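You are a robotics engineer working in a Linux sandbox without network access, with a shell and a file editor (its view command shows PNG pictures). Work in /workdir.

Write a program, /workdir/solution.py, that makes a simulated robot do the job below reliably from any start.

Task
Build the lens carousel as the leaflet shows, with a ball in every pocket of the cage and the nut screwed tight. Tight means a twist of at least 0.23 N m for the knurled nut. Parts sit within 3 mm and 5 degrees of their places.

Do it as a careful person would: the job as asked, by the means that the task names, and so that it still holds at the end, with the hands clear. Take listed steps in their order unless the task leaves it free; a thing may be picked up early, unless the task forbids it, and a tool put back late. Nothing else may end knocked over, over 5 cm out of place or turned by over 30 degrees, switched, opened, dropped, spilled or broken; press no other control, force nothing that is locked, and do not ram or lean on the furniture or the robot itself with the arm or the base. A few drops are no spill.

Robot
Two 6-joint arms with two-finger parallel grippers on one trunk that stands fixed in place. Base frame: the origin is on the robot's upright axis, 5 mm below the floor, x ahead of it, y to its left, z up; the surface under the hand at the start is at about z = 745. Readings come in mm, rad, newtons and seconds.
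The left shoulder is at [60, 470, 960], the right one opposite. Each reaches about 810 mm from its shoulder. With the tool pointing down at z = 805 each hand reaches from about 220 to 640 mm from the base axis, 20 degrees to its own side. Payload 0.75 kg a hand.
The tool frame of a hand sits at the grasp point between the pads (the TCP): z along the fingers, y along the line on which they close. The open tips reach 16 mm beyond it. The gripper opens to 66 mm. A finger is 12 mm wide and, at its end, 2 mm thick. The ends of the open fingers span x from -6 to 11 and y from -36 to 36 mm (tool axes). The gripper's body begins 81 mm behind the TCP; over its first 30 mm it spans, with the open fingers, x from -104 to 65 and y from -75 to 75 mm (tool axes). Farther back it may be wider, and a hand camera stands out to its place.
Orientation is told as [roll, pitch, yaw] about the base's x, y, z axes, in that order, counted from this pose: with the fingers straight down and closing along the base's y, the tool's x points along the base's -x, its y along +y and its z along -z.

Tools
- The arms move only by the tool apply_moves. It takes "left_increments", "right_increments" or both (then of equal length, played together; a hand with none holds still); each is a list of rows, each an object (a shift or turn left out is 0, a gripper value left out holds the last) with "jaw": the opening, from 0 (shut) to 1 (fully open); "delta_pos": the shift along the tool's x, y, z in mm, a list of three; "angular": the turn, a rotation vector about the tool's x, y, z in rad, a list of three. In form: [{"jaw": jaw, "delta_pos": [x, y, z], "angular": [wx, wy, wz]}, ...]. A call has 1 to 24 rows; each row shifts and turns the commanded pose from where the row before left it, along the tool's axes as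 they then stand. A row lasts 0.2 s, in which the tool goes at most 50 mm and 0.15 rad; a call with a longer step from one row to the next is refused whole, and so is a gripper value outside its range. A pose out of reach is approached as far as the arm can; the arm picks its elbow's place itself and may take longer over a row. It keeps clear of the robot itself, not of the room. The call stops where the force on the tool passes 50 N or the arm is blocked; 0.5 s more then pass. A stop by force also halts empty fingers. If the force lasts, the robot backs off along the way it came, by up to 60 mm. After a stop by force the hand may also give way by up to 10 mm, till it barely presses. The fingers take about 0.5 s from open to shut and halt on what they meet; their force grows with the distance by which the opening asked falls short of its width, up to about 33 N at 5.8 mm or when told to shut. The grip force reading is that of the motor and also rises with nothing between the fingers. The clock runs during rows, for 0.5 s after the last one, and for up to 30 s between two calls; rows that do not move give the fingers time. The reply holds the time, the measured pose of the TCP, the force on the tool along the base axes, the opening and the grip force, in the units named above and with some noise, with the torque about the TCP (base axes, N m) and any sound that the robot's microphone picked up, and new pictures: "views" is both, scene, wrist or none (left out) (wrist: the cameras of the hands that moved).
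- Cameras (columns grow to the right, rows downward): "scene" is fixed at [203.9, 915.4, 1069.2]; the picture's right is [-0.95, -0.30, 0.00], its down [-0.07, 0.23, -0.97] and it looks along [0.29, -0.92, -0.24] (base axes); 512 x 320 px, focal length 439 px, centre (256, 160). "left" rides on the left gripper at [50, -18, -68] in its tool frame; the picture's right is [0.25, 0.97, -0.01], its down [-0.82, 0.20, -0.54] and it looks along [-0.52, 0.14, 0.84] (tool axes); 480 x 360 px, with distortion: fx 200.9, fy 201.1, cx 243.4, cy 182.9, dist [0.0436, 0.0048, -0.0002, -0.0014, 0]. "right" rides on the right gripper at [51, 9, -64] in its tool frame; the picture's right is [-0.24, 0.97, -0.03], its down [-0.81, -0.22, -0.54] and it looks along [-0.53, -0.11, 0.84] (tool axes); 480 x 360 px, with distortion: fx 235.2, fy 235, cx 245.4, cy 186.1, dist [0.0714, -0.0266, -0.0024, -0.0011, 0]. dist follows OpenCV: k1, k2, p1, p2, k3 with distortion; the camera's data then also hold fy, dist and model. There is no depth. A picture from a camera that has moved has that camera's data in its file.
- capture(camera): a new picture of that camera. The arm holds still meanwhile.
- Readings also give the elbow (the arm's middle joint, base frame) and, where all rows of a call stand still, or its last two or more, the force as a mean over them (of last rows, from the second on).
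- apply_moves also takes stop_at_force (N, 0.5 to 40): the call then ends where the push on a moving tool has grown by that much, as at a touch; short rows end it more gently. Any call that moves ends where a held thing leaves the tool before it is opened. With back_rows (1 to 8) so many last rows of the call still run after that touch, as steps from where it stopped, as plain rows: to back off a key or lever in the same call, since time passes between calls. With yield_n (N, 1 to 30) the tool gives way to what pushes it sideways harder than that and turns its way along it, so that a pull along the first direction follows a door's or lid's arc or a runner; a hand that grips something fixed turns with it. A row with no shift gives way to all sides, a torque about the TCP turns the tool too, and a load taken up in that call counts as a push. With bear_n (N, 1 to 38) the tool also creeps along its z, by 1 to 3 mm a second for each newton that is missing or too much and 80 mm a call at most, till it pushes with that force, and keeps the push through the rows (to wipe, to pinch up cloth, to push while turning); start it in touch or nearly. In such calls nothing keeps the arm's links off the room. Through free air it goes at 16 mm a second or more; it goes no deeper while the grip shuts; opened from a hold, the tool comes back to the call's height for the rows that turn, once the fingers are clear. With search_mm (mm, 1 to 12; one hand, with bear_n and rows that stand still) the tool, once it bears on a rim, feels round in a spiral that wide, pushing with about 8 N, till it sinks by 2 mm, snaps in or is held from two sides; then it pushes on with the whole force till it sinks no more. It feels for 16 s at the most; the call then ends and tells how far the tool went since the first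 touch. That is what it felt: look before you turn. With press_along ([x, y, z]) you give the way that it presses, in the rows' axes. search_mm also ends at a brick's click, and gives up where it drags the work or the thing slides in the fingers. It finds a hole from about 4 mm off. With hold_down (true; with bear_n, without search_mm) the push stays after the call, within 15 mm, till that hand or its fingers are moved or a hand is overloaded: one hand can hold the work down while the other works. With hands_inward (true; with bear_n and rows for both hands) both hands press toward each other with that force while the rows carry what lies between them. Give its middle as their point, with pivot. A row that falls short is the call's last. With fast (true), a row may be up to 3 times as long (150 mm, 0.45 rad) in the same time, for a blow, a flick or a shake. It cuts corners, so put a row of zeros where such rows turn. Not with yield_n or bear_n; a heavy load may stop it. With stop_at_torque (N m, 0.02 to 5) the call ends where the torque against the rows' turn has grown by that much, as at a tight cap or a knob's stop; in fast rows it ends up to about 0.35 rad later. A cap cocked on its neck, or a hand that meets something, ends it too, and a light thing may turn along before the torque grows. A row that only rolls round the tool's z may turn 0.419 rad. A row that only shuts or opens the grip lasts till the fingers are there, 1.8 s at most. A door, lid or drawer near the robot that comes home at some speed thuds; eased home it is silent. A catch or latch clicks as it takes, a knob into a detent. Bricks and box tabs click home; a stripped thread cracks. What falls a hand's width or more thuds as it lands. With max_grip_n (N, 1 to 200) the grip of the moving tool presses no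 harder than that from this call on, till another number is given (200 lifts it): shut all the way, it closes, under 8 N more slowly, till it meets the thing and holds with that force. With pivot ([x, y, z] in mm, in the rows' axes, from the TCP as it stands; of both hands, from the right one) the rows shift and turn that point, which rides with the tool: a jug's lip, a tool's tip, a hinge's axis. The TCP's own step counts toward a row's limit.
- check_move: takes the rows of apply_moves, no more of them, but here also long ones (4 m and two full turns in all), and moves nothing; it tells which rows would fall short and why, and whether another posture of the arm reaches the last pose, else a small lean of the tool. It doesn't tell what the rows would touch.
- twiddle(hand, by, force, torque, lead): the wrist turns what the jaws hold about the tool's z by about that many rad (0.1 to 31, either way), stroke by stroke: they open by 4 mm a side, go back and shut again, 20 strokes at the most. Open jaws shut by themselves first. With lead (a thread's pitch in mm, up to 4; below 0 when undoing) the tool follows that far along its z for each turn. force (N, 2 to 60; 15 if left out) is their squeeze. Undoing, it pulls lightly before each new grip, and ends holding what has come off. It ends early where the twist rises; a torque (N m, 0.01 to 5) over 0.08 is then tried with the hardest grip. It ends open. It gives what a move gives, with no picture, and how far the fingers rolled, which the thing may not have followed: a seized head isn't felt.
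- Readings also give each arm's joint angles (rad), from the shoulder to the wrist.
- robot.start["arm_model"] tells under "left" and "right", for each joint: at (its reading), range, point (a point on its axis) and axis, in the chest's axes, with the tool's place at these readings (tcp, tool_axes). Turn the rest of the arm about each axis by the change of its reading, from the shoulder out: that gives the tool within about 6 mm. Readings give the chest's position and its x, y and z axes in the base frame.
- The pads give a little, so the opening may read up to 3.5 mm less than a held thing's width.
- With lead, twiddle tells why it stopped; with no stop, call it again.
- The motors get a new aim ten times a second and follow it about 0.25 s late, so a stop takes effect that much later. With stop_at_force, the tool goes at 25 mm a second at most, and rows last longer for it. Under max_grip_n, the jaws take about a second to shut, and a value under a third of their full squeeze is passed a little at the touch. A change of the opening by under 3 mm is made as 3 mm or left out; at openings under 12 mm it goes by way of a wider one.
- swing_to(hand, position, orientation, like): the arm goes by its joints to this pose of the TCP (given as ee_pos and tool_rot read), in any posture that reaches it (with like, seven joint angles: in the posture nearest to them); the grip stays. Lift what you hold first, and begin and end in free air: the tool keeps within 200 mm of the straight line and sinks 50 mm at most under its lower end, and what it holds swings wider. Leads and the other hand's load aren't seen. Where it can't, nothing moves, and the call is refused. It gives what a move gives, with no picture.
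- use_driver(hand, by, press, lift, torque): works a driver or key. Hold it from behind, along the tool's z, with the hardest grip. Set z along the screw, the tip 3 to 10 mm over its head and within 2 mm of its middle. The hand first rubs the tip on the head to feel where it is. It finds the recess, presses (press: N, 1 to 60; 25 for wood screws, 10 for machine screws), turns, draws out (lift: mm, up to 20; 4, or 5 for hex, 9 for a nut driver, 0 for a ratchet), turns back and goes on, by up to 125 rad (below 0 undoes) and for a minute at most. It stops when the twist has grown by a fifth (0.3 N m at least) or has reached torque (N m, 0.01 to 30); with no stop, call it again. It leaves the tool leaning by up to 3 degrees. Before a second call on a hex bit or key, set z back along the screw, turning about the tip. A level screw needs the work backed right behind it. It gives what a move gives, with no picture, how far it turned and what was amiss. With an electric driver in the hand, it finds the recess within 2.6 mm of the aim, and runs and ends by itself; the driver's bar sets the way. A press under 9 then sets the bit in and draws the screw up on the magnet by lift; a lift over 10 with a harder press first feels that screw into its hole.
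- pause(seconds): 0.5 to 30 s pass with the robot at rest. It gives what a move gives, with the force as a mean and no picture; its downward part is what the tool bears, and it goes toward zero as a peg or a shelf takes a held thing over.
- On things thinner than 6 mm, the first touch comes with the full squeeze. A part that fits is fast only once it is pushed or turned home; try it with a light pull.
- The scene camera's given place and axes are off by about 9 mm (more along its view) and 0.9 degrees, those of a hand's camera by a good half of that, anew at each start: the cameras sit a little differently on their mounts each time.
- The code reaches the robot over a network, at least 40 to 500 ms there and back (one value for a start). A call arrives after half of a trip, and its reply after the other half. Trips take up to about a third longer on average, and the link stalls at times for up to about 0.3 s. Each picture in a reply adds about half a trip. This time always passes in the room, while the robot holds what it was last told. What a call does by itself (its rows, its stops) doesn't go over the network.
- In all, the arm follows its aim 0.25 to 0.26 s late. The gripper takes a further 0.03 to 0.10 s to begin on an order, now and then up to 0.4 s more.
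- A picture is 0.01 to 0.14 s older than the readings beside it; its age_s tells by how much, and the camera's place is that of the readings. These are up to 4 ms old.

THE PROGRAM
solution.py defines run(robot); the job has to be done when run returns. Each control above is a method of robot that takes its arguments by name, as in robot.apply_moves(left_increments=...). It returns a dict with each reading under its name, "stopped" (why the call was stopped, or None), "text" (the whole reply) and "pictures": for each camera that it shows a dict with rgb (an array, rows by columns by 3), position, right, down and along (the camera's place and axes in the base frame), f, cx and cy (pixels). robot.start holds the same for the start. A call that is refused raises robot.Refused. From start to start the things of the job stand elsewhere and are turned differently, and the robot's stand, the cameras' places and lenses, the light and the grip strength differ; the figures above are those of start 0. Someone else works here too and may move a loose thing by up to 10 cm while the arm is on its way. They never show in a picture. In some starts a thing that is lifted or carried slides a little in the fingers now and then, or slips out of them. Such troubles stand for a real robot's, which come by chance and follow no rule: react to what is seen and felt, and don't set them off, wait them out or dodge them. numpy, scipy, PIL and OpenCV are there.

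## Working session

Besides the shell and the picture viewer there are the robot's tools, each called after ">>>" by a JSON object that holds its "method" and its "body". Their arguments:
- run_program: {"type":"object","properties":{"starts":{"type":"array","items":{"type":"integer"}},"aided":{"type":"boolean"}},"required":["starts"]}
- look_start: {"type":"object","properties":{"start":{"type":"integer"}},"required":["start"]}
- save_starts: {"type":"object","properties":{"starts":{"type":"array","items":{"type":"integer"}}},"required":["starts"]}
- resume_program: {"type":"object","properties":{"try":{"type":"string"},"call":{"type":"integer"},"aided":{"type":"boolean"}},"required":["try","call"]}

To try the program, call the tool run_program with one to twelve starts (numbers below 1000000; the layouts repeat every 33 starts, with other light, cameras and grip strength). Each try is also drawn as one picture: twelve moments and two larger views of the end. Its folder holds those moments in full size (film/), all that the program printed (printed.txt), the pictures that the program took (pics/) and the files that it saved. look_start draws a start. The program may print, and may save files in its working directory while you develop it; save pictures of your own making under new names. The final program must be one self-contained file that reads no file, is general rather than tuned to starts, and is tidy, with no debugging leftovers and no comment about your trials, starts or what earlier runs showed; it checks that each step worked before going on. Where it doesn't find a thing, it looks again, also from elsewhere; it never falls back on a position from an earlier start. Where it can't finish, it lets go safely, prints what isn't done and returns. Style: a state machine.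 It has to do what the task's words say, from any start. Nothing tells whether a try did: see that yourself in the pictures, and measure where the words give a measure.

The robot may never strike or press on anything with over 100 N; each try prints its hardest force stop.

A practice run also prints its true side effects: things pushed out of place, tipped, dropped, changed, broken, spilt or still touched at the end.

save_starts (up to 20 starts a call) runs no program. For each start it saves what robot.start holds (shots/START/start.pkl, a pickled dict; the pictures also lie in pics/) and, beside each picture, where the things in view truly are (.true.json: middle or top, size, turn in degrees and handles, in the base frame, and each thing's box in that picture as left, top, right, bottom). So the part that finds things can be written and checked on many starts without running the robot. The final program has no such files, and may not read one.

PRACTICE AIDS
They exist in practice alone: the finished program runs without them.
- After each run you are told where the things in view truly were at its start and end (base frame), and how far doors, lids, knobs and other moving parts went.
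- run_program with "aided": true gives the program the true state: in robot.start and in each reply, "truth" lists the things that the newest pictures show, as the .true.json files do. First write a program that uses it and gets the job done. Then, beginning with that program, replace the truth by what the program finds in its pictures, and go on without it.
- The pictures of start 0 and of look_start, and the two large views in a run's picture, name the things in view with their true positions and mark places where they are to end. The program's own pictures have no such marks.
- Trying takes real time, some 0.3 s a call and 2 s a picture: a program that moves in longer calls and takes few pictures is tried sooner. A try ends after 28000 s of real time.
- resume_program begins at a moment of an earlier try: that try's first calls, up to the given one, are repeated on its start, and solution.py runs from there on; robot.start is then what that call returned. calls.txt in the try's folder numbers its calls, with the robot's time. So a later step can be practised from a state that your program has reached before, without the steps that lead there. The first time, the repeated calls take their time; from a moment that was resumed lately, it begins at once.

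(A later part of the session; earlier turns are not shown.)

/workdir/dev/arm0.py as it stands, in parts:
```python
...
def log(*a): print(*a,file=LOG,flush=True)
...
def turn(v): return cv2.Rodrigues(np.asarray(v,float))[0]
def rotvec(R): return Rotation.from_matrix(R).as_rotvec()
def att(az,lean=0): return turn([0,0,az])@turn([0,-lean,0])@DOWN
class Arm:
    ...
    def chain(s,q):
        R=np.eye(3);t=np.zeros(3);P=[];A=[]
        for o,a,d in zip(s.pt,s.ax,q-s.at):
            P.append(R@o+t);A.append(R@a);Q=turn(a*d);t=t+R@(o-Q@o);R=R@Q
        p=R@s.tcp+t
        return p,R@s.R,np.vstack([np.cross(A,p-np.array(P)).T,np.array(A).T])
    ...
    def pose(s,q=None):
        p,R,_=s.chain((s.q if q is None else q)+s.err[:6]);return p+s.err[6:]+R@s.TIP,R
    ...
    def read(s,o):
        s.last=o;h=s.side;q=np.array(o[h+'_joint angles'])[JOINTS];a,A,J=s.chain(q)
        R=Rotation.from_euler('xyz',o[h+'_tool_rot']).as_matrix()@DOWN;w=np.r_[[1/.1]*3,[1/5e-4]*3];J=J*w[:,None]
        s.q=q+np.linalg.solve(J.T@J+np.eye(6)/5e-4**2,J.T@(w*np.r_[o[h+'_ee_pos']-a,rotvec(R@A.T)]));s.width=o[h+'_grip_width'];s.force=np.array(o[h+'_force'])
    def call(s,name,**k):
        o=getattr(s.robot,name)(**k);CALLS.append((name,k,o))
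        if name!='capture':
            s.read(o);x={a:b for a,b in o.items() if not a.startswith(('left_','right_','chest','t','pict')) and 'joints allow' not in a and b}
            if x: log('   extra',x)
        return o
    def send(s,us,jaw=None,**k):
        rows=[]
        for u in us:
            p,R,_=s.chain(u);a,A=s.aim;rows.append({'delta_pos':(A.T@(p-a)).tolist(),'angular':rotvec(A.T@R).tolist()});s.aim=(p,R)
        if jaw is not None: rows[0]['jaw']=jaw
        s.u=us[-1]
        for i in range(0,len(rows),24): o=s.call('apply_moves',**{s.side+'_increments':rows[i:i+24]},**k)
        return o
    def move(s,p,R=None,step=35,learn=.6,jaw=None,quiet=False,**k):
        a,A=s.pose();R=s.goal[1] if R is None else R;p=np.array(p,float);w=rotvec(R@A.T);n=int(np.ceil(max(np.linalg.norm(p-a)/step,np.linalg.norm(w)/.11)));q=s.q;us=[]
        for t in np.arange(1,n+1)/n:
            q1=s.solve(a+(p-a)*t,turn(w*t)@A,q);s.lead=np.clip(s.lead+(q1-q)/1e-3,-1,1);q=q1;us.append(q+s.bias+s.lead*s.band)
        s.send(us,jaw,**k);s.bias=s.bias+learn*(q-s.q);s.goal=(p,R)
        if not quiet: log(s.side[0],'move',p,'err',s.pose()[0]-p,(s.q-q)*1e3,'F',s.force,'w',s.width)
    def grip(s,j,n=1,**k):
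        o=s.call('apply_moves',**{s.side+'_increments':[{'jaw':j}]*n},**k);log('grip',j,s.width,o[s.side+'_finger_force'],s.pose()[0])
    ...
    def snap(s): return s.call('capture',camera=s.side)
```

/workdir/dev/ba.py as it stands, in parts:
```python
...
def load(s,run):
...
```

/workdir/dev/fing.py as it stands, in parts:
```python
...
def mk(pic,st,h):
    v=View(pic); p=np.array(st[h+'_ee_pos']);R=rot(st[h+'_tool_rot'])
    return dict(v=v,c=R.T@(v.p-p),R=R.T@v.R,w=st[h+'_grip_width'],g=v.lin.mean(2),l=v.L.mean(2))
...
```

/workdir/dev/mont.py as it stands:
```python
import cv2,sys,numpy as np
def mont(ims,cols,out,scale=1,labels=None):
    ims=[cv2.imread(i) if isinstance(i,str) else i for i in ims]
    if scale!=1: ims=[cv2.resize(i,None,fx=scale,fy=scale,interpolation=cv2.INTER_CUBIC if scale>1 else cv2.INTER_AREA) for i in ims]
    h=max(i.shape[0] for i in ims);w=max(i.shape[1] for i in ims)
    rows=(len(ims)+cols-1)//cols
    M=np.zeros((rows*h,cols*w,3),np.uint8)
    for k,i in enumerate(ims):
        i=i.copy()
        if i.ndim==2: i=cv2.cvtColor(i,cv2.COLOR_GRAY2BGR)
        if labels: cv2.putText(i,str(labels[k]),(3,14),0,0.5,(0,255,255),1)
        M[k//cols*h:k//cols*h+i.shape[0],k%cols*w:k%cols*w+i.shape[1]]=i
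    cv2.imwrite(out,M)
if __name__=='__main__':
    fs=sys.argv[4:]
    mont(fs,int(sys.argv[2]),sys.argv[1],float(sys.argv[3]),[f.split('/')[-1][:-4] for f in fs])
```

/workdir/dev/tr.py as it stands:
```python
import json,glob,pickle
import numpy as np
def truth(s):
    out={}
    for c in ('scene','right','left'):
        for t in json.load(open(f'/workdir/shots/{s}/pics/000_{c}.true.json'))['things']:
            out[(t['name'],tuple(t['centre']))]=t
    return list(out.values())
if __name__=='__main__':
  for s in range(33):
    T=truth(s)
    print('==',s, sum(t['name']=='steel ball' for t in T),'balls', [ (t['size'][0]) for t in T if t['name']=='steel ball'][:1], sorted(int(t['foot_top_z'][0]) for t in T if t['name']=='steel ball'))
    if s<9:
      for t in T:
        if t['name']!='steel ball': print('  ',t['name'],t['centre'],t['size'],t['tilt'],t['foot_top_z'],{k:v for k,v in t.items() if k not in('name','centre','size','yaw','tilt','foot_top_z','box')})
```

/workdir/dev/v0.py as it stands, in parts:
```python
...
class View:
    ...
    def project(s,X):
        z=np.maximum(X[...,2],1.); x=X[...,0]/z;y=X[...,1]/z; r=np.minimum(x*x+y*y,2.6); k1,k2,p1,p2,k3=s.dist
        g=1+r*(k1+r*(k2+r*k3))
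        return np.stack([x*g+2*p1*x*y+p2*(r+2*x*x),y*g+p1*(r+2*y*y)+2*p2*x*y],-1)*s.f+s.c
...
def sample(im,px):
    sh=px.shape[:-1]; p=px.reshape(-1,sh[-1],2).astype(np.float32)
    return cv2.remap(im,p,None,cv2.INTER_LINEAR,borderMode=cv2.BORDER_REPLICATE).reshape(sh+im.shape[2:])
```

View /workdir/tmp/m.png

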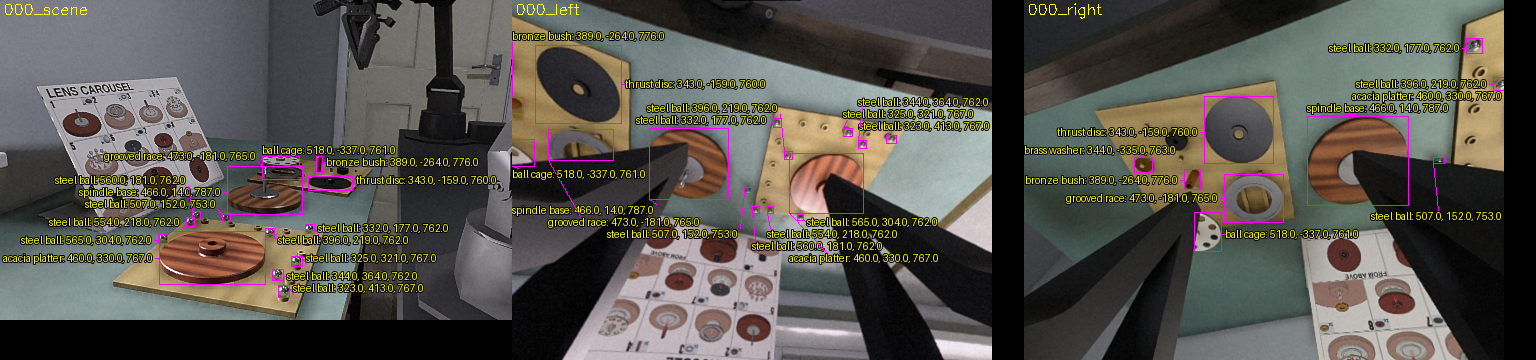

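```bash
cd /workdir && sed -n '/^def run/,$p' runs/008_start4/solution.py; python - <<'E'
import pickle,sys
sys.path.insert(0,'dev')
import numpy as np,cv2
np.set_printoptions(precision=2,suppress=True,linewidth=200)
st=pickle.load(open('shots/4/start.pkl','rb'))
m=st['arm_model']['right']
for k in m: print(k,np.array(m[k]).tolist())
print(cv2.__version__,hasattr(cv2,'SIFT_create'))
from tr import truth
for t in truth(4): print(t['name'],t['centre'],t['foot_top_z'],t['yaw'])
E
cat runs/009_start4/log.txt | cut -c1-330 | head -24
```

```text
def run(robot):
    a=Arm(robot,'right');a.err=np.r_[np.array([1.7,0,-.5,-5,-1.3,2.2])/100,-3.6,2,-.3]
    l=Arm(robot,'left');l.err=np.r_[np.array([.6,.2,-.5,-.7,-2.7,-.7])/100,-4.1,2.3,0]
    s=167/170;Z=741;B=np.array([428,-30,Z]);V=lambda z:np.array([0,0,z])
    l.move([330,400,950],att(-.3))
    def settle(a,p,tol=.8):
        for i in range(8):
            a.move(p,quiet=True,learn=.3)
            e=a.pose()[0]-p
            if np.hypot(*e[:2])<tol and abs(e[2])<1:break
        log('settle',i,e)
    def pick(a,n,p,R,w):
        log('==',n);p=np.array(p,float);a.move([*p[:2],860],R,jaw=(w+16)/66,quiet=True);a.move(p+V(25),quiet=True);a.snap();settle(a,p);a.grip(0,2);a.move([*p[:2],870],step=15,quiet=True);a.snap();log(a.truth(n),a.pose()[0])
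    def wiggle(a,n,p,r=2.5,push=8):
        R=a.goal[1];us=[];q=a.q
        for i in range(22):
            t=i*1.1;q1=a.solve(p+np.array([np.cos(t),np.sin(t),0])*r*(i+4)/25*(i<21)-V(push),R,q);q=q1;us.append(q+a.bias+np.array([0,1,0,0,0,0])*a.band)
        a.send(us);log('wiggle',a.pose()[0]-p,a.force,a.truth(n))
    def leave(a,n,w):
        a.snap();a.grip((w+10)/66);p=a.pose()[0];a.move([*p[:2],870],step=15,quiet=True);a.snap();log('done',a.truth(n),a.truth('base'))
    try:
        R=att(.87);off=R[:,1]*44.7*s
        pick(a,'race',np.array([438,-224,Z+19*s])+off,R,22);a.move(B+off+V(130),quiet=True);a.snap();a.move(B+off+V(40),quiet=True);settle(a,B+off+V(28));a.snap();log(a.truth('race'));a.move(B+off+V(21));wiggle(a,'race',B+off+V(22*s));leave(a,'race',22)
        pick(a,'bush',[307,-267,Z+(9+22)*s],R,16);a.move(B+V(130),quiet=True);settle(a,B+V((83.5+22)*s+3));a.snap();log(a.truth('bush'))
        for i in range(2):
            wiggle(a,'bush',B+V((83.5+22)*s))
            if a.pose()[0][2]<Z+(83.5+22)*s-3:break
        a.move(B+V(60),step=8);leave(a,'bush',16)
        pick(a,'cage',[422,-400,Z+(9+6)*s],att(.3),28);a.move(B+V(130),R,quiet=True);settle(a,B+V((83.5+6)*s+6));a.snap();log(a.truth('cage'));settle(a,B+V((65.5+6)*s+3));a.snap()
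        for i in range(2):
            wiggle(a,'cage',B+V((65.5+6)*s))
            if a.pose()[0][2]<Z+(65.5+6)*s-3:break
        a.move(B+V(34),step=5);leave(a,'cage',28)
        a.move(B+V(70)+[-30,-35,0],quiet=True);a.snap();a.move(B+V(150),quiet=True)
        a.move([330,-350,930],att(.3),quiet=True)
        pick(l,'steel',[398,155,Z+13],att(-.8,.2),16);l.move(B+[-27,36,130],att(-.93,.2),quiet=True);l.snap();l.move(B+[-27,36,50]);l.snap()
    finally: pickle.dump(CALLS,open('log.pkl','wb'))
at [0.61732, 0.10961, 0.0, 1.62036, 0.00192, 1.42646, 0.61296]
range [[-3.05433, 3.05433], [-1.81514, 1.22173], [0.0, 0.0], [0.03491, 3.10669], [-3.05433, 3.05433], [-1.8326, 2.19911], [-3.05433, 3.05433]]
point [[60.0, -470.0, -48.0], [60.0, -470.0, 0.0], [60.0, -470.0, 0.0], [135.0, -416.7, 291.7], [296.0, -302.4, 260.0], [376.6, -245.3, 244.1], [375.2, -246.0, 139.4]]
axis [[0.0, 0.0, 1.0], [-0.5789, 0.8154, 0.0], [0.0, 0.0, 0.0], [-0.5789, 0.8154, 0.0], [0.8051, 0.5716, -0.1585], [-0.5787, 0.8156, 0.0019], [-0.0131, -0.007, -0.9999]]
slides [False, False, False, False, False, False, False]
tcp [374.0, -246.7, 44.4]
tool_axes [[-0.9999, -0.0032, 0.0123], [-0.0033, 1.0, -0.0069], [-0.0123, -0.007, -0.9999]]
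4.12.0 True
spindle base [428.0, -30.0, 782.0] [741.0, 823.0] -87.0
grooved race [438.0, -224.0, 760.0] [758.0, 763.0] 79.0
bronze bush [307.0, -267.0, 771.0] [750.0, 792.0] 121.0
ball cage [422.0, -400.0, 756.0] [750.0, 762.0] 171.0
steel ball [398.0, 155.0, 758.0] [750.0, 765.0] 91.0
steel ball [562.0, 79.0, 758.0] [750.0, 765.0] -178.0
steel ball [360.0, 240.0, 758.0] [750.0, 765.0] 33.0
steel ball [591.0, 200.0, 758.0] [750.0, 765.0] 92.0
steel ball [342.0, 135.0, 758.0] [750.0, 765.0] -36.0
steel ball [428.0, 121.0, 763.0] [756.0, 771.0] -21.0
steel ball [374.0, 314.0, 762.0] [751.0, 773.0] -175.0
steel ball [431.0, 222.0, 758.0] [750.0, 765.0] -41.0
steel ball [364.0, 205.0, 758.0] [750.0, 765.0] 61.0
thrust disc [317.0, -166.0, 755.0] [750.0, 761.0] 32.0
acacia platter [549.0, 339.0, 762.0] [750.0, 775.0] 133.0
knurled nut [357.0, -281.0, 758.0] [750.0, 765.0] 37.0
True
r move [430.6 -30.7 855.7] err [-0.7 -0.5 -6.6] [ 0.8 16.2 -9.1 -1.3  5.7  3.7] F [5.7 8.  0.2] w 13.9
start [-0.6 -0.1  5. ] [([428.0, -30.0, 849.0], 0, 120.0, [827.0, 870.0])] 50.3
end [1.3 1.2 7. ] [-0.6 -0.7  1.1] [([429.0, -28.0, 851.0], 1, 120.0, [829.0, 872.0])] [428.0, -30.0, 782.0] 51.4 0.941796064376831
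r move [428.3 -29.1 855.7] err [ 1.2 -2.6 -1.6] [-5.2 -1.6  8.4  1.7 -2.8 -4.5] F [-4.  -5.  -1.6] w 13.9
start [ 1.7 -0.8  5.5] [([430.0, -30.0, 849.0], 0, 120.0, [828.0, 871.0])] 56.0
end [ 2.1 -0.3  4.2] [-0.1  0.5  0.5] [([430.0, -30.0, 848.0], 0, 120.0, [826.0, 869.0])] [428.0, -30.0, 782.0] 57.1 0.8547530174255371
r move [429.1 -30.6 855.7] err [1.  1.3 1.3] [-0.1  1.9 -7.9  0.8  0.   3.9] F [-1.5 -1.9 -2.1] w 13.9
start [-0.2 -0.7  4.8] [([428.0, -30.0, 848.0], 0, 120.0, [827.0, 870.0])] 61.0
end [ -0.3   0.3 -56.9] [-2.  -4.1  1.3] [([428.0, -29.0, 787.0], 0, 119.0, [766.0, 808.0])] [428.0, -30.0, 782.0] 72.9 14.282960891723633
r move [426.7 -30.  855.7] err [-4.7  4.4 -0.8] [10.4  2.4 -2.   1.9 -0.5 10.1] F [ 1.1  1.  -2.8] w 13.6
start [ 0.8 -0.4 -0.5] [([429.0, -30.0, 843.0], 1, 119.0, [821.0, 865.0])] 78.8
   extra {'stopped': 'stopped in row 2 (right hand): it sank and bears again, or is held from two sides; the commanded pose is now the measured one', 'stopped in row 2 (right hand)': 'it sank and bears again, or is held from two sides; the commanded pose is now the measured one'}
end [ -0.1   0.  -33.1] [-4.3 -4.1 -2.9] [([428.0, -29.0, 811.0], 2, 119.0, [789.0, 832.0])] [428.0, -30.0, 782.0] 84.3 8.733483791351318
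r move [426.9 -30.3 855.7] err [ 5.4 -3.9  4.5] [ -9.9  -2.1 -10.9  -4.2  10.2  -5.5] F [ 1.2  1.5 -2.5] w 13.6
start [-1.6  0.8  6.3] [([426.0, -29.0, 850.0], 1, 119.0, [829.0, 872.0])] 89.0
   extra {'stopped': 'stopped in row 2 (right hand): it sank and bears again, or is held from two sides; the commanded pose is now the measured one', 'stopped in row 2 (right hand)': 'it sank and bears again, or is held from two sides; the commanded pose is now the measured one'}
end [ -0.9  -0.4 -59. ] [ 2.   0.7 -0.8] [([427.0, -30.0, 785.0], 0, 119.0, [764.0, 806.0])] [427.0, -30.0, 782.0] 103.9 21.102457523345947
r move [426.1 -30.7 855.7] err [-0.6  1.   0.1] [ 2.4 -3.7  6.8 -1.2 -7.4  7.8] F [ 1.1  1.6 -3.2] w 13.6
start [ 0.4 -1.7  6.7] [([429.0, -31.0, 850.0], 1, 119.0, [829.0, 872.0])] 110.0
   extra {'stopped': 'stopped in row 2 (right hand): it sank and bears again, or is held from two sides; the commanded pose is now the measured one', 'stopped in row 2 (right hand)': 'it sank and bears again, or is held from two sides; the commanded pose is now the measured one'}
end [ -0.2   0.5 -40.2] [-2.5 -1.6 -0.4] [([428.0, -29.0, 804.0], 1, 119.0, [782.0, 825.0])] [428.0, -30.0, 782.0] 120.6 14.805684804916382
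r move [426.8 -29.8 855.7] err [-1.1 -0.5 -0. ] [-0.  -2.3  4.5  2.4  1.2  3.3] F [ 1.9  0.8 -1.9] w 13.6
start [2.3 1.5 2.6] [([430.0, -28.0, 846.0], 2, 118.0, [825.0, 868.0])] 126.2
```

```bash
cd /workdir && cat > tmp/o.py <<'E'
import sys;sys.path.insert(0,'/workdir/dev')
from ba import *
L=pickle.load(open('runs/008_start4/log.pkl','rb'));m,X=pickle.load(open('tmp/fing.pkl','rb'));st=pickle.load(open('shots/4/start.pkl','rb'))
K=Kin(st,'right');err=np.r_[np.array([1.7,0,-.5,-5,-1.3,2.2])/100,-3.6,2,-.3];ims=[]
for i,(n,k,o) in enumerate(L):
    if n=='capture' and k['camera']=='right':
        t=[t for t in o['truth'] if 'cage' in t['name']]
        if not t: continue
        t=t[0];r=L[i-1][2];d=mk(o['pictures']['right'],r,'right');x=X[9];p,R,_=K.fk(np.array(r['right_joint angles'])[J6]+err[:6]);p=p+err[6:]
        c=p+R@(d['c']+x[:3]);RR=R@rv(x[3:]/100)@d['R']
        g=np.arange(-75,75,.5);G=np.stack([*np.meshgrid(g,g),np.zeros((300,300))],-1)@rv([0,0,np.radians(t['yaw'])]).T+[*t['centre'][:2],t['foot_top_z'][0]+4.4]
        im=sample(d['v'].rgb,d['v'].project((G-c)@RR))[:,:,::-1].copy()
        for a in np.arange(9)*2*np.pi/9: cv2.circle(im,(int(150+88.4*np.cos(a)),int(150+88.4*np.sin(a))),17,(255,0,255),1)
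        ims.append(im);print(i,t['centre'],t['yaw'])
mont(ims[-5:],5,'tmp/m.png')
E
python tmp/o.py
```

```text
3 [422.0, -400.0, 756.0] 171.0
9 [422.0, -400.0, 756.0] 171.0
11 [422.0, -400.0, 756.0] 171.0
19 [422.0, -400.0, 756.0] 171.0
22 [422.0, -400.0, 756.0] 171.0
25 [422.0, -400.0, 756.0] 171.0
28 [422.0, -400.0, 756.0] 171.0
36 [422.0, -400.0, 756.0] 171.0
46 [422.0, -400.0, 756.0] 171.0
50 [422.0, -400.0, 756.0] 171.0
53 [422.0, -400.0, 756.0] 171.0
56 [422.0, -400.0, 756.0] 171.0
62 [420.0, -402.0, 869.0] 171.0
72 [429.0, -29.0, 833.0] -156.0
78 [428.0, -30.0, 816.0] -157.0
81 [430.0, -27.0, 784.0] -156.0
84 [427.0, -27.0, 782.0] -156.0
86 [427.0, -27.0, 782.0] -156.0
```

View /workdir/tmp/m.png

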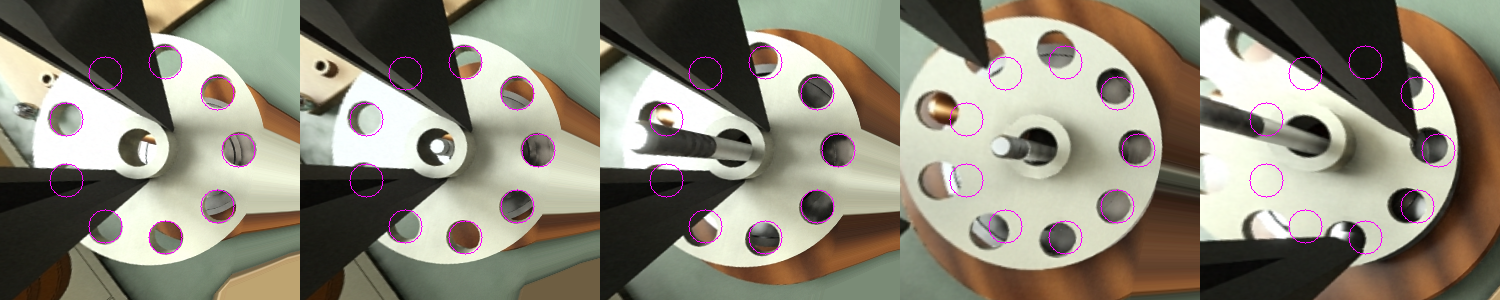

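```bash
cd /workdir && cp dev/arm0.py solution.py && cat >> solution.py <<'E'
def run(robot):
    a=Arm(robot,'right');a.err=np.r_[np.array([1.7,0,-.5,-5,-1.3,2.2])/100,-3.6,2,-.3]
    l=Arm(robot,'left');l.err=np.r_[np.array([.6,.2,-.5,-.7,-2.7,-.7])/100,-4.1,2.3,0]
    s=167/170;Z=741;B=np.array([428,-30,Z]);V=lambda z:np.array([0,0,z])
    def settle(a,p,tol=1.2):
        for i in range(5):
            a.move(p,quiet=True,learn=.5 if i==0 else .3)
            e=a.pose()[0]-p
            if np.hypot(*e[:2])<tol and abs(e[2])<1.2:break
        log('settle',i,e)
    def pick(a,n,p,R,w):
        log('==',n,a.last['time']);p=np.array(p,float);a.move([*p[:2],860],R,jaw=min(1,(w+16)/66),quiet=True);a.move(p+V(25),quiet=True);a.snap();settle(a,p);a.grip(0,2);a.move([*p[:2],860],step=15,quiet=True);a.snap();log(a.truth(n)[:1],a.pose()[0])
    def search(a,n,r=4):
        p=a.pose()[0];t=a.last['time'];o=a.call('apply_moves',**{a.side+'_increments':[{}]*2},bear_n=3,search_mm=r);log('search',a.pose()[0]-p,a.force,a.truth(n),o['time']-t);a.aim=a.chain(a.q)[:2]
    def leave(a,n,w):
        a.snap();a.grip((w+10)/66);p=a.pose()[0];a.move([*p[:2],860],step=15,quiet=True);a.snap();log('done',a.truth(n)[:1],a.truth('base'))
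    try:
        R=att(.87)
        a.move(B+V(130),R,quiet=True);settle(a,B+V((83.5+22)*s+4));search(a,'bush');leave(a,'bush',16)
        pick(a,'cage',[422,-400,Z+(9+6)*s],att(.3),28);a.move(B+V(120),R,quiet=True);settle(a,B+V((83.5+6)*s+6));search(a,'cage');leave(a,'cage',28)
        a.move([330,-350,930],att(.3),quiet=True)
        for i,p in enumerate([[398,155,758],[562,79,758],[360,240,758],[591,200,758],[342,135,758],[428,121,763],[374,314,762],[431,222,758],[364,205,758]]):
            pick(l,'steel',np.array(p)-V(4.5),att(np.arctan2(p[1]-470,p[0]-60),.35),16)
            l.move(B+[-50,60,120],att(-.93,.35),quiet=True);l.snap();c=l.truth('cage')[0];t=np.radians(c[2]+40*(i*4));P=np.r_[c[0][:2],c[3][0]]+44.2*np.array([np.cos(t),np.sin(t),0]);log('cage',c)
            l.move([*P[:2],850],quiet=True);l.move(P+V(25),quiet=True);l.snap();settle(l,P+V(6.5));l.snap();l.grip(22/66);l.move([*P[:2],850],quiet=True);l.snap();log([b for b in l.truth('steel') if np.hypot(*(b[0]-P)[:2])<25],P)
        l.move([330,350,930],att(-.3),quiet=True)
        pick(a,'disc',[317,-166,Z+(9+4)*s],att(.87),28);a.move(B+V(120),R,quiet=True);settle(a,B+V((83.5+4)*s+6));search(a,'disc');leave(a,'disc',28)
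        a.move([330,-350,930],att(.3),quiet=True)
        pick(l,'platter',[549,339,Z+(9+14)*s],att(-.26,.2),45);l.move(B+V(130),att(-.93,.2));settle(l,B+V((83.5+14)*s+6));search(l,'platter');leave(l,'platter',45)
        l.move([330,350,930],att(-.3),quiet=True)
        pick(a,'washer',[269,-334,Z+13],att(.6),28);a.move(B+V(120),R,quiet=True);settle(a,B+V(83.5*s+3));a.snap();search(a,'washer');leave(a,'washer',28)
        pick(a,'nut',[357,-281,Z+12],att(.6),32);a.move(B+V(120),R,quiet=True);settle(a,B+V(83.5*s+8));a.snap();search(a,'nut');a.snap()
        for i in range(3):
            o=a.call('twiddle',hand='right',by=25,force=15,torque=.3,lead=1.5);log(o['text'][:1500],a.pose()[0],a.truth('nut'),a.truth('base'));a.snap()
    finally: pickle.dump(CALLS,open('log.pkl','wb'))
E
```

```text
(no output)
```

>>> {"method": "resume_program", "body": {"try": "008_start4", "call": 38, "aided": true}}

```text
start 4: the program crashed; ended at 199 s after 119 calls; force stops 0; side effects: the hand isn't clear of table race; picture: runs/010_start4/film.png
truly, at the start (base frame, mm): spindle base middle [428.0, -30.0, 782.0], turned -87.0 degrees; grooved race middle [438.0, -224.0, 760.0], turned 79.0 degrees; bronze bush middle [307.0, -267.0, 771.0], turned 121.0 degrees; ball cage middle [422.0, -400.0, 756.0], turned 171.0 degrees; steel ball middle [398.0, 155.0, 758.0], turned 91.0 degrees; steel ball middle [562.0, 79.0, 758.0], turned -178.0 degrees; steel ball middle [360.0, 240.0, 758.0], turned 33.0 degrees; steel ball middle [591.0, 200.0, 758.0], turned 92.0 degrees; steel ball middle [342.0, 135.0, 758.0], turned -36.0 degrees; steel ball middle [428.0, 121.0, 763.0], turned -21.0 degrees; steel ball middle [374.0, 314.0, 762.0], turned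 -175.0 degrees; steel ball middle [431.0, 222.0, 758.0], turned -41.0 degrees; steel ball middle [364.0, 205.0, 758.0], turned 61.0 degrees; thrust disc middle [317.0, -166.0, 755.0], turned 32.0 degrees; acacia platter middle [549.0, 339.0, 762.0], turned 133.0 degrees; knurled nut middle [357.0, -281.0, 758.0], turned 37.0 degrees
truly, at the end (base frame, mm): spindle base middle [427.0, -30.0, 782.0], turned -87.0 degrees; grooved race middle [427.0, -30.0, 760.0], turned 77.0 degrees; bronze bush middle [427.0, -30.0, 785.0], turned 121.0 degrees; ball cage middle [427.0, -29.0, 770.0], turned -154.0 degrees; steel ball middle [471.0, -25.0, 769.0], turned -155.0 degrees; steel ball middle [464.0, -54.0, 769.0], turned 59.0 degrees; steel ball middle [345.0, 133.0, 758.0], turned -33.0 degrees; steel ball middle [432.0, 119.0, 763.0], turned -17.0 degrees; steel ball middle [377.0, 310.0, 762.0], turned -176.0 degrees; steel ball middle [434.0, 220.0, 758.0], turned -38.0 degrees; steel ball middle [367.0, 203.0, 758.0], turned 63.0 degrees; thrust disc middle [317.0, -166.0, 755.0], turned 32.0 degrees; acacia platter middle [553.0, 338.0, 762.0], turned 134.0 degrees; brass washer middle [269.0, -334.0, 758.0], turned -102.0 degrees; knurled nut middle [357.0, -281.0, 758.0], turned 37.0 degrees; carousel leaflet middle [668.0, -91.0, 873.0], turned -103.0 degrees
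Traceback (most recent call last):
  File "solution.py", line 83, in run
    l.move([*P[:2],850],quiet=True);l.move(P+V(25),quiet=True);l.snap();settle(l,P+V(6.5));l.snap();l.grip(22/66);l.move([*P[:2],850],quiet=True);l.snap();log([b for b in l.truth('steel') if np.hypot(*(b[0]-P)[:2])<25],P)
                                                                                                                  ~~~~~~^^^^^^^^^^^^^^^^^^^^^^^^^
  File "solution.py", line 53, in move
    s.send(us,jaw,**k);s.bias=s.bias+learn*(q-s.q);s.goal=(p,R)
    ~~~~~~^^^^^^^^^^^^
  File "solution.py", line 47, in send
    for i in range(0,len(rows),24): o=s.call('apply_moves',**{s.side+'_increments':rows[i:i+24]},**k)
                                      ~~~~~~^^^^^^^^^^^^^^^^^^^^^^^^^^^^^^^^^^^^^^^^^^^^^^^^^^^^^^^^^
  File "solution.py", line 36, in call
    o=getattr(s.robot,name)(**k);CALLS.append((name,k,o))
Refused: row 1 steps farther than a row can; nothing moved
```

```bash
cd /workdir; cut -c1-220 runs/010_start4/log.txt; ls runs/010_start4/pics/*.png | tr '\n' ' ' | sed 's/runs.010_start4.pics.//g'
```

```text
settle 1 [0.4 0.2 0.7]
search [ -1.9  -0.9 -58.8] [ 0.1 -0.3  1.4] [([427.0, -30.0, 788.0], 1, 118.0, [767.0, 810.0])] 12.299999999999997
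grip 0.3939393939393939 25.7 0.0 [426.4 -30.7 789.8]
done [([427.0, -29.0, 785.0], 0, 118.0, [763.0, 806.0])] [([428.0, -30.0, 782.0], 0, -87.0, [741.0, 823.0])]
== cage 66.1
settle 1 [ 0.2  0.3 -0.7]
grip 0 25.7 33.1 [ 422.8 -399.4  755.5]
[([422.0, -402.0, 860.0], 0, 170.0, [853.0, 867.0])] [ 422.4 -401.3  859.4]
settle 4 [-0.2 -0.  -2.8]
   extra {'stopped': 'stopped in row 2 (right hand): it sank and bears again, or is held from two sides; the commanded pose is now the measured one', 'stopped in row 2 (right hand)': 'it sank and bears again, or is held 
search [  1.   -0.8 -28.3] [-2.8 -2.9  0.1] [([429.0, -30.0, 805.0], 0, -156.0, [798.0, 812.0])] 13.099999999999994
grip 0.5757575757575758 37.8 0.0 [429.2 -30.8 802.8]
done [([427.0, -30.0, 770.0], 0, -161.0, [763.0, 776.0])] [([428.0, -30.0, 782.0], 0, -87.0, [741.0, 823.0])]
== steel 47.5
settle 0 [ 0.2  0.6 -0.7]
grip 0 14.1 33.5 [399.9 155.2 752.7]
[([397.0, 153.0, 866.0], 0, 90.0, [858.0, 874.0])] [397.9 153.4 860.9]
cage ([427.0, -30.0, 770.0], 0, -161.0, [763.0, 776.0])
settle 4 [1.4 0.1 1. ]
grip 0.3333333333333333 22.0 0.1 [386.  -45.3 771.2]
[([384.0, -42.0, 769.0], 43, 77.0, [756.0, 783.0])] [385.2 -44.4 763. ]
== steel 124.6
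settle 1 [ 0.3 -0.4  0.7]
grip 0 14.1 33.5 [563.   78.7 754.3]
[([384.0, -42.0, 769.0], 43, 77.0, [756.0, 783.0])] [561.4  79.4 855.7]
cage ([427.0, -29.0, 770.0], 0, -163.0, [763.0, 776.0])
settle 4 [1.6 1.4 0.5]
grip 0.3333333333333333 22.0 0.0 [475.9 -28.7 771.1]
[([472.0, -24.0, 769.0], 46, -151.0, [756.0, 783.0])] [471.1 -31.3 763. ]
== steel 147.5
settle 4 [-0.1 -0.9  2.1]
grip 0 13.9 32.8 [361.4 238.8 755.2]
[([388.0, -49.0, 769.0], 11, 89.0, [760.0, 779.0])] [362.1 244.2 860.3]
cage ([427.0, -29.0, 770.0], 0, -154.0, [763.0, 776.0])
settle 4 [-0.4 -0.1  1.1]
grip 0.3333333333333333 22.0 0.2 [383.7 -18.5 770.9]
[([384.0, -17.0, 769.0], 44, 38.0, [758.0, 781.0])] [384.1 -18.3 763. ]
== steel 173.9
settle 3 [ 0.2 -0.5 -0.6]
grip 0 14.1 33.0 [591.3 200.1 752.8]
[([387.0, -48.0, 769.0], 12, 80.0, [760.0, 779.0])] [590.1 201.  855.9]
cage ([427.0, -29.0, 770.0], 0, -154.0, [763.0, 776.0])
settle 4 [ 3.  -1.2  5.6]
grip 0.3333333333333333 22.0 0.1 [466.6 -55.  775.1]
053_right.png 056_right.png 060_right.png 066_right.png 076_right.png 079_right.png 084_left.png 089_left.png 091_left.png 095_left.png 102_left.png 105_left.png 109_left.png 114_left.png 117_left.png 120_left.png 127_left.png 130_left.png 133_left.png 142_left.png 145_left.png 148_left.png 154_left.png 158_left.png 161_left.png 169_left.png 171_left.png 174_left.png 181_left.png 
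```

```bash
cd /workdir && tail -4 runs/010_start4/calls.txt | cut -c1-200; python - <<'E'
s=open('solution.py').read()
s=s.replace("""a,A=s.aim;rows.append({'delta_pos':(A.T@(p-a)).tolist(),'angular':rotvec(A.T@R).tolist()});s.aim=(p,R)""","""a0,A0=s.aim;w=rotvec(A0.T@R);n=int(max(np.linalg.norm(p-a0)/49,np.linalg.norm(w)/.145))+1
            for t in np.arange(1,n+1)/n:
                a,A=s.aim;p1=a0+(p-a0)*t;R1=A0@turn(w*t);rows.append({'delta_pos':(A.T@(p1-a)).tolist(),'angular':rotvec(A.T@R1).tolist()});s.aim=(p1,R1)""")
open('dev/arm0.py','w').write(s[:s.index('def run')])
i=s.index("        a.move(B+V(130),R,quiet=True);settle");j=s.index("        l.move([330,350,930],att(-.3),quiet=True)\n        pick(a,'disc'")
s=s[:i]+"        l.move([*l.pose()[0][:2],860],l.pose()[1],learn=1)\n"+s[j:]
open('solution.py','w').write(s)
E
```

```text
153 195.5 s apply_moves
154 196.4 s apply_moves
155 196.6 s capture
156 198.7 s apply_moves
```

>>> {"method": "resume_program", "body": {"try": "010_start4", "call": 156, "aided": true}}

```text
start 4: the program ran to its end; ended at 424 s after 83 calls; force stops 0; side effects: table nut is still touched; picture: runs/011_start4/film.png
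truly, at the start (base frame, mm): spindle base middle [428.0, -30.0, 782.0], turned -87.0 degrees; grooved race middle [438.0, -224.0, 760.0], turned 79.0 degrees; bronze bush middle [307.0, -267.0, 771.0], turned 121.0 degrees; ball cage middle [422.0, -400.0, 756.0], turned 171.0 degrees; steel ball middle [398.0, 155.0, 758.0], turned 91.0 degrees; steel ball middle [562.0, 79.0, 758.0], turned -178.0 degrees; steel ball middle [360.0, 240.0, 758.0], turned 33.0 degrees; steel ball middle [591.0, 200.0, 758.0], turned 92.0 degrees; steel ball middle [342.0, 135.0, 758.0], turned -36.0 degrees; steel ball middle [428.0, 121.0, 763.0], turned -21.0 degrees; steel ball middle [374.0, 314.0, 762.0], turned -175.0 degrees; steel ball middle [431.0, 222.0, 758.0], turned -41.0 degrees; steel ball middle [364.0, 205.0, 758.0], turned 61.0 degrees; thrust disc middle [317.0, -166.0, 755.0], turned 32.0 degrees; acacia platter middle [549.0, 339.0, 762.0], turned 133.0 degrees; knurled nut middle [357.0, -281.0, 758.0], turned 37.0 degrees
truly, at the end (base frame, mm): spindle base middle [427.0, -30.0, 782.0], turned -87.0 degrees; grooved race middle [427.0, -30.0, 760.0], turned 77.0 degrees; ball cage middle [427.0, -30.0, 770.0], turned -158.0 degrees; steel ball middle [343.0, 136.0, 758.0], turned -35.0 degrees; steel ball middle [429.0, 121.0, 763.0], turned -20.0 degrees; steel ball middle [376.0, 313.0, 762.0], turned -164.0 degrees; steel ball middle [432.0, 222.0, 758.0], turned -41.0 degrees; steel ball middle [365.0, 205.0, 758.0], turned 62.0 degrees; acacia platter middle [427.0, -30.0, 792.0], turned 74.0 degrees; brass washer middle [405.0, -7.0, 799.0], turned -78.0 degrees; knurled nut middle [427.0, -30.0, 823.0], turned 108.0 degrees; carousel leaflet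 middle [668.0, -91.0, 873.0], turned -103.0 degrees; bearing board middle [348.0, -256.0, 752.0], turned -115.0 degrees; platter board middle [471.0, 230.0, 749.0], turned -102.0 degrees
```

```bash
cd /workdir; cut -c1-900 runs/011_start4/log.txt | sed "s/'stopped in row 2 (.*//"; ls runs/011_start4/pics/*.png | tr '\n' ' ' | sed 's/runs.011_start4.pics.//g'
```

```text
l move [467.3 -51.4 860. ] err [ -3.4  -0.2 -21.5] [   8.4   84.3 -105.   -13.5   61.    10.5] F [ 0.7  0.2 -0.8] w 22.0
== disc 201.0
settle 2 [0.3 0.3 0.6]
grip 0 26.6 33.2 [ 317.4 -165.7  754.1]
[([316.0, -167.0, 860.0], 0, 32.0, [854.0, 866.0])] [ 316.3 -166.4  858.4]
settle 4 [-1.   0.5  0. ]
   extra {'stopped': 
search [  2.8   3.4 -20.5] [-2.3 -2.9 -1.8] [([430.0, -26.0, 813.0], 1, 32.0, [807.0, 820.0])] 6.299999999999983
grip 0.5757575757575758 37.6 0.2 [430.6 -25.4 810.4]
done [([427.0, -31.0, 783.0], 0, 32.0, [777.0, 789.0])] [([427.0, -30.0, 782.0], 0, -87.0, [741.0, 823.0])]
== platter 205.9
settle 2 [-0.3  0.6 -0.1]
grip 0 40.7 33.3 [549.4 340.4 763.7]
[([552.0, 338.0, 853.0], 0, 132.0, [840.0, 867.0])] [548.4 339.2 854.4]
l move [428. -30. 871.] err [-3.7 -1.  -5.8] [  2.    6.1   6.1  11.3  -1.9 -11.5] F [-5.8  5.3 -2.2] w 40.7
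settle 4 [ 1.1  1.  -5.2]
   extra {'stopped': 
search [ 0.4 -2.  -7.1] [-1.4  0.8 -0.3] [([433.0, -35.0, 825.0], 7, 92.0, [799.0, 850.0])] 8.199999999999989
grip 0.8333333333333334 54.8 0.0 [429.5 -31.1 830.6]
done [([433.0, -36.0, 821.0], 31, 84.0, [750.0, 892.0])] [([427.0, -30.0, 782.0], 0, -87.0, [741.0, 823.0])]
== washer 235.2
settle 1 [-0.2  1.1 -0.8]
grip 0 26.4 33.0 [ 269.1 -333.5  753. ]
[([272.0, -337.0, 864.0], 1, -105.0, [863.0, 866.0])] [ 271.3 -337.5  859.7]
settle 4 [-2.8  7.3  8. ]
   extra {'stopped': 
search [-17.1   9.2 -27.6] [-3.1 -4.3  0.5] [([409.0, -13.0, 812.0], 1, -91.0, [810.0, 814.0])] 10.600000000000023
grip 0.5757575757575758 38.1 0.0 [403.   -9.5 805.4]
done [([405.0, -7.0, 799.0], 32, -78.0, [788.0, 810.0])] [([427.0, -30.0, 782.0], 0, -87.0, [741.0, 823.0])]
== nut 297.0
settle 0 [-0.5  0.6 -0.5]
grip 0 29.0 32.8 [ 356.2 -280.7  751.2]
[([358.0, -283.0, 868.0], 1, 35.0, [860.0, 877.0])] [ 357.5 -283.3  862.4]
settle 1 [ 0.4 -0.6  0.4]
   extra {'stopped': 
search [ -1.7   0.1 -12. ] [1.6 1.8 6.2] [([427.0, -30.0, 826.0], 0, 51.0, [818.0, 834.0])] 15.400000000000034
   extra {'fingers rolled': 8.901, 'strokes': 6}
time: 387.6
left_ee_pos: [330.0, 349.4, 955.9]
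left_tool_rot: [-0.021, -0.019, -0.282]
left_force: [0.7, -0.9, 0.0]
left_mean force: [-0.08, -0.03, 0.19]
left_ft_torque: [0.01, -0.01, -0.01]
left_grip_width: 54.8
left_finger_force: 0.0
left_joint angles: [0.407, -0.157, 0.0, 2.103, 0.021, 1.173, 0.115]
left_elbow: [71.0, 465.0, 1266.2]
right_ee_pos: [428.3, -32.8, 836.7]
right_tool_rot: [-0.044, 0.016, -1.869]
right_force: [0.1, -0.1, 0.4]
right_mean force: [-0.29, 0.11, 0.17]
right_ft_torque: [-0.09, 0.04, 0.01]
right_grip_width: 65.6
right_finger_force: 0.2
right_joint angles: [0.855, 0.937, 0.0, 0.815, 0.047, 1.393, 2.714]
right_elbow: [241.9, -261.0, 1090.2]
chest position: [-0.1, 0.1, 959.9]
chest axes: [[1.0, 0.0, 0.0], [0.0, 1.0, 0.0], [0.0, 0.0, 1.0]]
fingers rolled: 8.901
strokes: 6 [428.2 -25.1 821.6] [([427.0, -30.0, 824.0], 0, -103.0, [816.0, 832.0])] [([427.0, -30.0, 782.0], 0, -87.0, [741.0, 823.0])]
   extra {'stopped': 'the grip shut on nothing', 'fingers rolled': 2.461, 'strokes': 2}
time: 421.4
left_ee_pos: [330.0, 349.4, 955.9]
left_tool_rot: [-0.021, -0.019, -0.282]
left_force: [1.6, 0.0, -0.5]
left_mean force: [0.28, -0.35, 0.18]
left_ft_torque: [-0.04, 0.02, 0.0]
left_grip_width: 54.8
left_finger_force: 0.1
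left_joint angles: [0.407, -0.157, 0.0, 2.103, 0.021, 1.173, 0.115]
left_elbow: [71.0, 465.0, 1266.2]
right_ee_pos: [419.3, -28.0, 847.0]
right_tool_rot: [-0.04, 0.026, -1.827]
right_force: [1.3, 4.3, 3.3]
right_mean force: [1.14, 4.1, 4.09]
right_ft_torque: [0.08, 0.04, -0.01]
right_grip_width: 0.0
right_finger_force: 1.1
right_joint angles: [0.871, 0.906, 0.0, 0.84, 0.049, 1.391, 2.688]
right_elbow: [236.0, -261.1, 1098.1]
chest position: [-0.2, 0.1, 959.9]
chest axes: [[1.0, 0.0, 0.0001], [0.0, 1.0, 0.0], [-0.0001, 0.0, 1.0]]
fingers rolled: 2.461
strokes: 2
stopped: the grip shut on nothing [419.1 -20.2 832. ] [([427.0, -30.0, 823.0], 0, 108.0, [816.0, 831.0])] [([427.0, -30.0, 782.0], 0, -87.0, [741.0, 823.0])]
   extra {'stopped': 'the jaws are shut, and hold nothing'}
time: 424.0
left_ee_pos: [330.0, 349.4, 955.9]
left_tool_rot: [-0.021, -0.019, -0.282]
left_force: [-0.3, 0.5, 0.0]
left_mean force: [0.16, -0.12, 0.07]
left_ft_torque: [0.03, 0.03, 0.0]
left_grip_width: 54.8
left_finger_force: 0.1
left_joint angles: [0.407, -0.157, 0.0, 2.103, 0.021, 1.173, 0.115]
left_elbow: [71.0, 465.0, 1266.2]
right_ee_pos: [419.3, -28.1, 847.0]
right_tool_rot: [-0.04, 0.026, -1.827]
right_force: [0.1, 3.1, 3.1]
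right_mean force: [0.48, 3.31, 3.3]
right_ft_torque: [0.08, -0.08, -0.01]
right_grip_width: 0.0
right_finger_force: 0.7
right_joint angles: [0.871, 0.906, 0.0, 0.84, 0.049, 1.391, 2.688]
right_elbow: [236.0, -261.1, 1098.1]
chest position: [-0.2, 0.1, 959.9]
chest axes: [[1.0, 0.0, 0.0001], [0.0, 1.0, 0.0], [-0.0001, 0.0, 1.0]]
fingers rolled: 0.0
strokes: 0
stopped: the jaws are shut, and hold nothing [419.1 -20.3 832. ] [([427.0, -30.0, 823.0], 0, 108.0, [816.0, 831.0])] [([427.0, -30.0, 782.0], 0, -87.0, [741.0, 823.0])]
189_right.png 195_right.png 204_right.png 208_right.png 212_left.png 219_left.png 228_left.png 231_left.png 235_right.png 241_right.png 248_right.png 251_right.png 254_right.png 257_right.png 261_right.png 266_right.png 268_right.png 271_right.png 274_right.png 276_right.png 
```

```bash
cd /workdir/runs/011_start4/pics && python /workdir/dev/mont.py /workdir/tmp/m.png 4 .8 208_right.png 219_left.png 228_left.png 231_left.png 241_right.png 261_right.png 268_right.png 271_right.png
```

```text
(no output)
```

View /workdir/tmp/m.png

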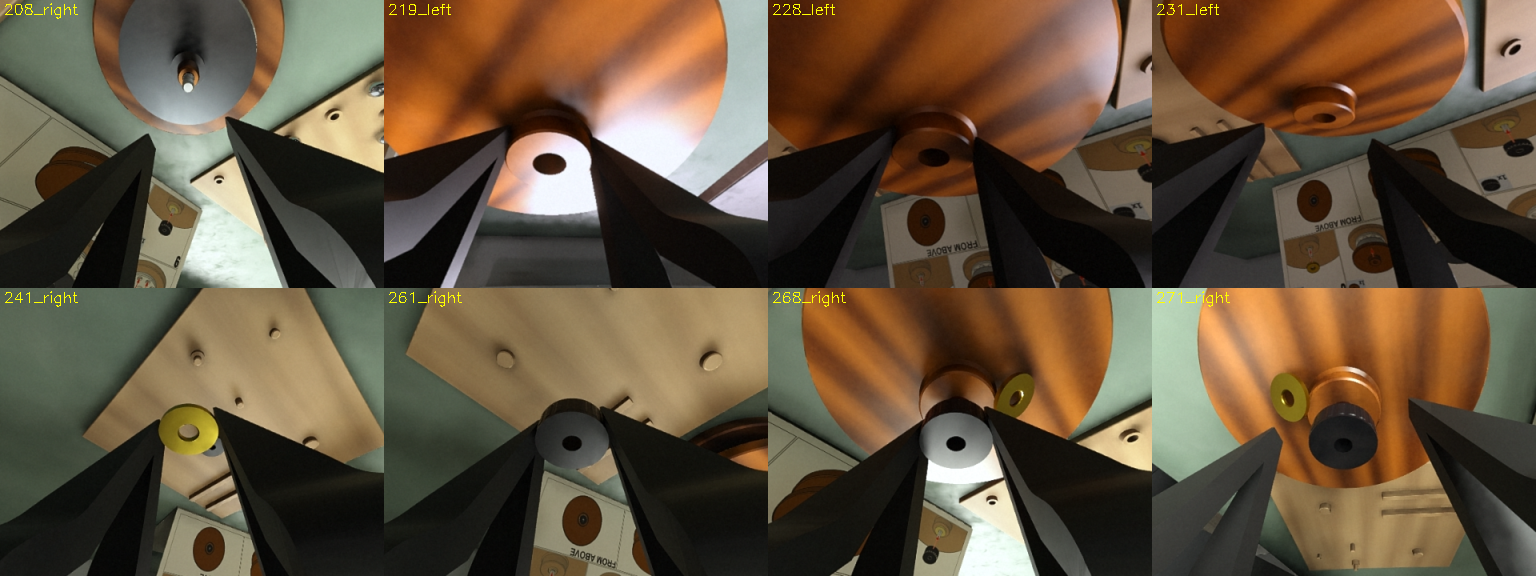

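```bash
cd /workdir
grep -n "^26[6-9]\|^270" runs/011_start4/calls.txt; cp dev/arm0.py solution.py && cat >> solution.py <<'E'
def run(robot):
    a=Arm(robot,'right');a.err=np.r_[np.array([1.7,0,-.5,-5,-1.3,2.2])/100,-3.6,2,-.3];a.TIP=np.array([0,0,16.])
    np.set_printoptions(precision=2)
    s=167/170;Z=741;B=np.array([427.,-30,Z]);V=lambda z:np.array([0,0,z])
    def settle(a,p,tol=1.2):
        for i in range(4):
            e=a.pose()[0]-p
            if np.hypot(*e[:2])<tol and abs(e[2])<1.5:break
            R=a.pose()[1];a.move(p,att(np.arctan2(-R[1,0],-R[0,0])),quiet=True,learn=.5)
        log('settle',i,e)
    def roll(d,step=.41,**k):
        n=int(abs(d)/step)+1;o=a.call('apply_moves',right_increments=[{'angular':[0,0,d/n]}]*n,**k)
        a.aim=a.chain(a.q)[:2] if o['stopped'] else (a.aim[0],a.aim[1]@turn([0,0,d]))
        log('roll',round(d,2),'q6',round(a.q[5],3),a.pose()[0],'T',o['right_ft_torque'],a.force,a.truth('nut'),a.truth('base')[0][:3],o['time']);return o['stopped']
    try:
        z=818.
        for i in range(12):
            a.grip(42/66);roll(-2.9-a.q[5]);settle(a,np.r_[B[:2],z+1]);a.grip(0);st=roll(5.8,stop_at_torque=.15);B[:2]=a.truth('base')[0][0][:2];z=max(808,a.truth('nut')[0][3][0])
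            if st: break
        for i in range(10): roll(.02)
        a.snap()
    finally: pickle.dump(CALLS,open('log.pkl','wb'))
E
```

```text
(no output)
```

>>> {"method": "resume_program", "body": {"try": "011_start4", "call": 233, "aided": true}}

```text
start 4: the program ran to its end; ended at 358 s after 19 calls; force stops 0; side effects: table base is still touched; picture: runs/012_start4/film.png
truly, at the start (base frame, mm): spindle base middle [428.0, -30.0, 782.0], turned -87.0 degrees; grooved race middle [438.0, -224.0, 760.0], turned 79.0 degrees; bronze bush middle [307.0, -267.0, 771.0], turned 121.0 degrees; ball cage middle [422.0, -400.0, 756.0], turned 171.0 degrees; steel ball middle [398.0, 155.0, 758.0], turned 91.0 degrees; steel ball middle [562.0, 79.0, 758.0], turned -178.0 degrees; steel ball middle [360.0, 240.0, 758.0], turned 33.0 degrees; steel ball middle [591.0, 200.0, 758.0], turned 92.0 degrees; steel ball middle [342.0, 135.0, 758.0], turned -36.0 degrees; steel ball middle [428.0, 121.0, 763.0], turned -21.0 degrees; steel ball middle [374.0, 314.0, 762.0], turned -175.0 degrees; steel ball middle [431.0, 222.0, 758.0], turned -41.0 degrees; steel ball middle [364.0, 205.0, 758.0], turned 61.0 degrees; thrust disc middle [317.0, -166.0, 755.0], turned 32.0 degrees; acacia platter middle [549.0, 339.0, 762.0], turned 133.0 degrees; knurled nut middle [357.0, -281.0, 758.0], turned 37.0 degrees
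truly, at the end (base frame, mm): spindle base middle [427.0, -31.0, 782.0], turned -88.0 degrees; grooved race middle [427.0, -31.0, 760.0], turned 75.0 degrees; bronze bush middle [427.0, -32.0, 785.0], turned 66.0 degrees; ball cage middle [426.0, -31.0, 770.0], turned 169.0 degrees; steel ball middle [465.0, -54.0, 769.0], turned 180.0 degrees; steel ball middle [442.0, -73.0, 769.0], turned 163.0 degrees; steel ball middle [343.0, 136.0, 758.0], turned -35.0 degrees; steel ball middle [429.0, 121.0, 763.0], turned -20.0 degrees; steel ball middle [376.0, 313.0, 762.0], turned -164.0 degrees; steel ball middle [432.0, 222.0, 758.0], turned -41.0 degrees; steel ball middle [365.0, 205.0, 758.0], turned 62.0 degrees; acacia platter middle [428.0, -31.0, 792.0], turned 26.0 degrees; knurled nut middle [357.0, -281.0, 758.0], turned 37.0 degrees; carousel leaflet middle [668.0, -91.0, 873.0], turned -103.0 degrees; bearing board middle [348.0, -256.0, 752.0], turned -115.0 degrees; platter board middle [471.0, 230.0, 749.0], turned -102.0 degrees
```

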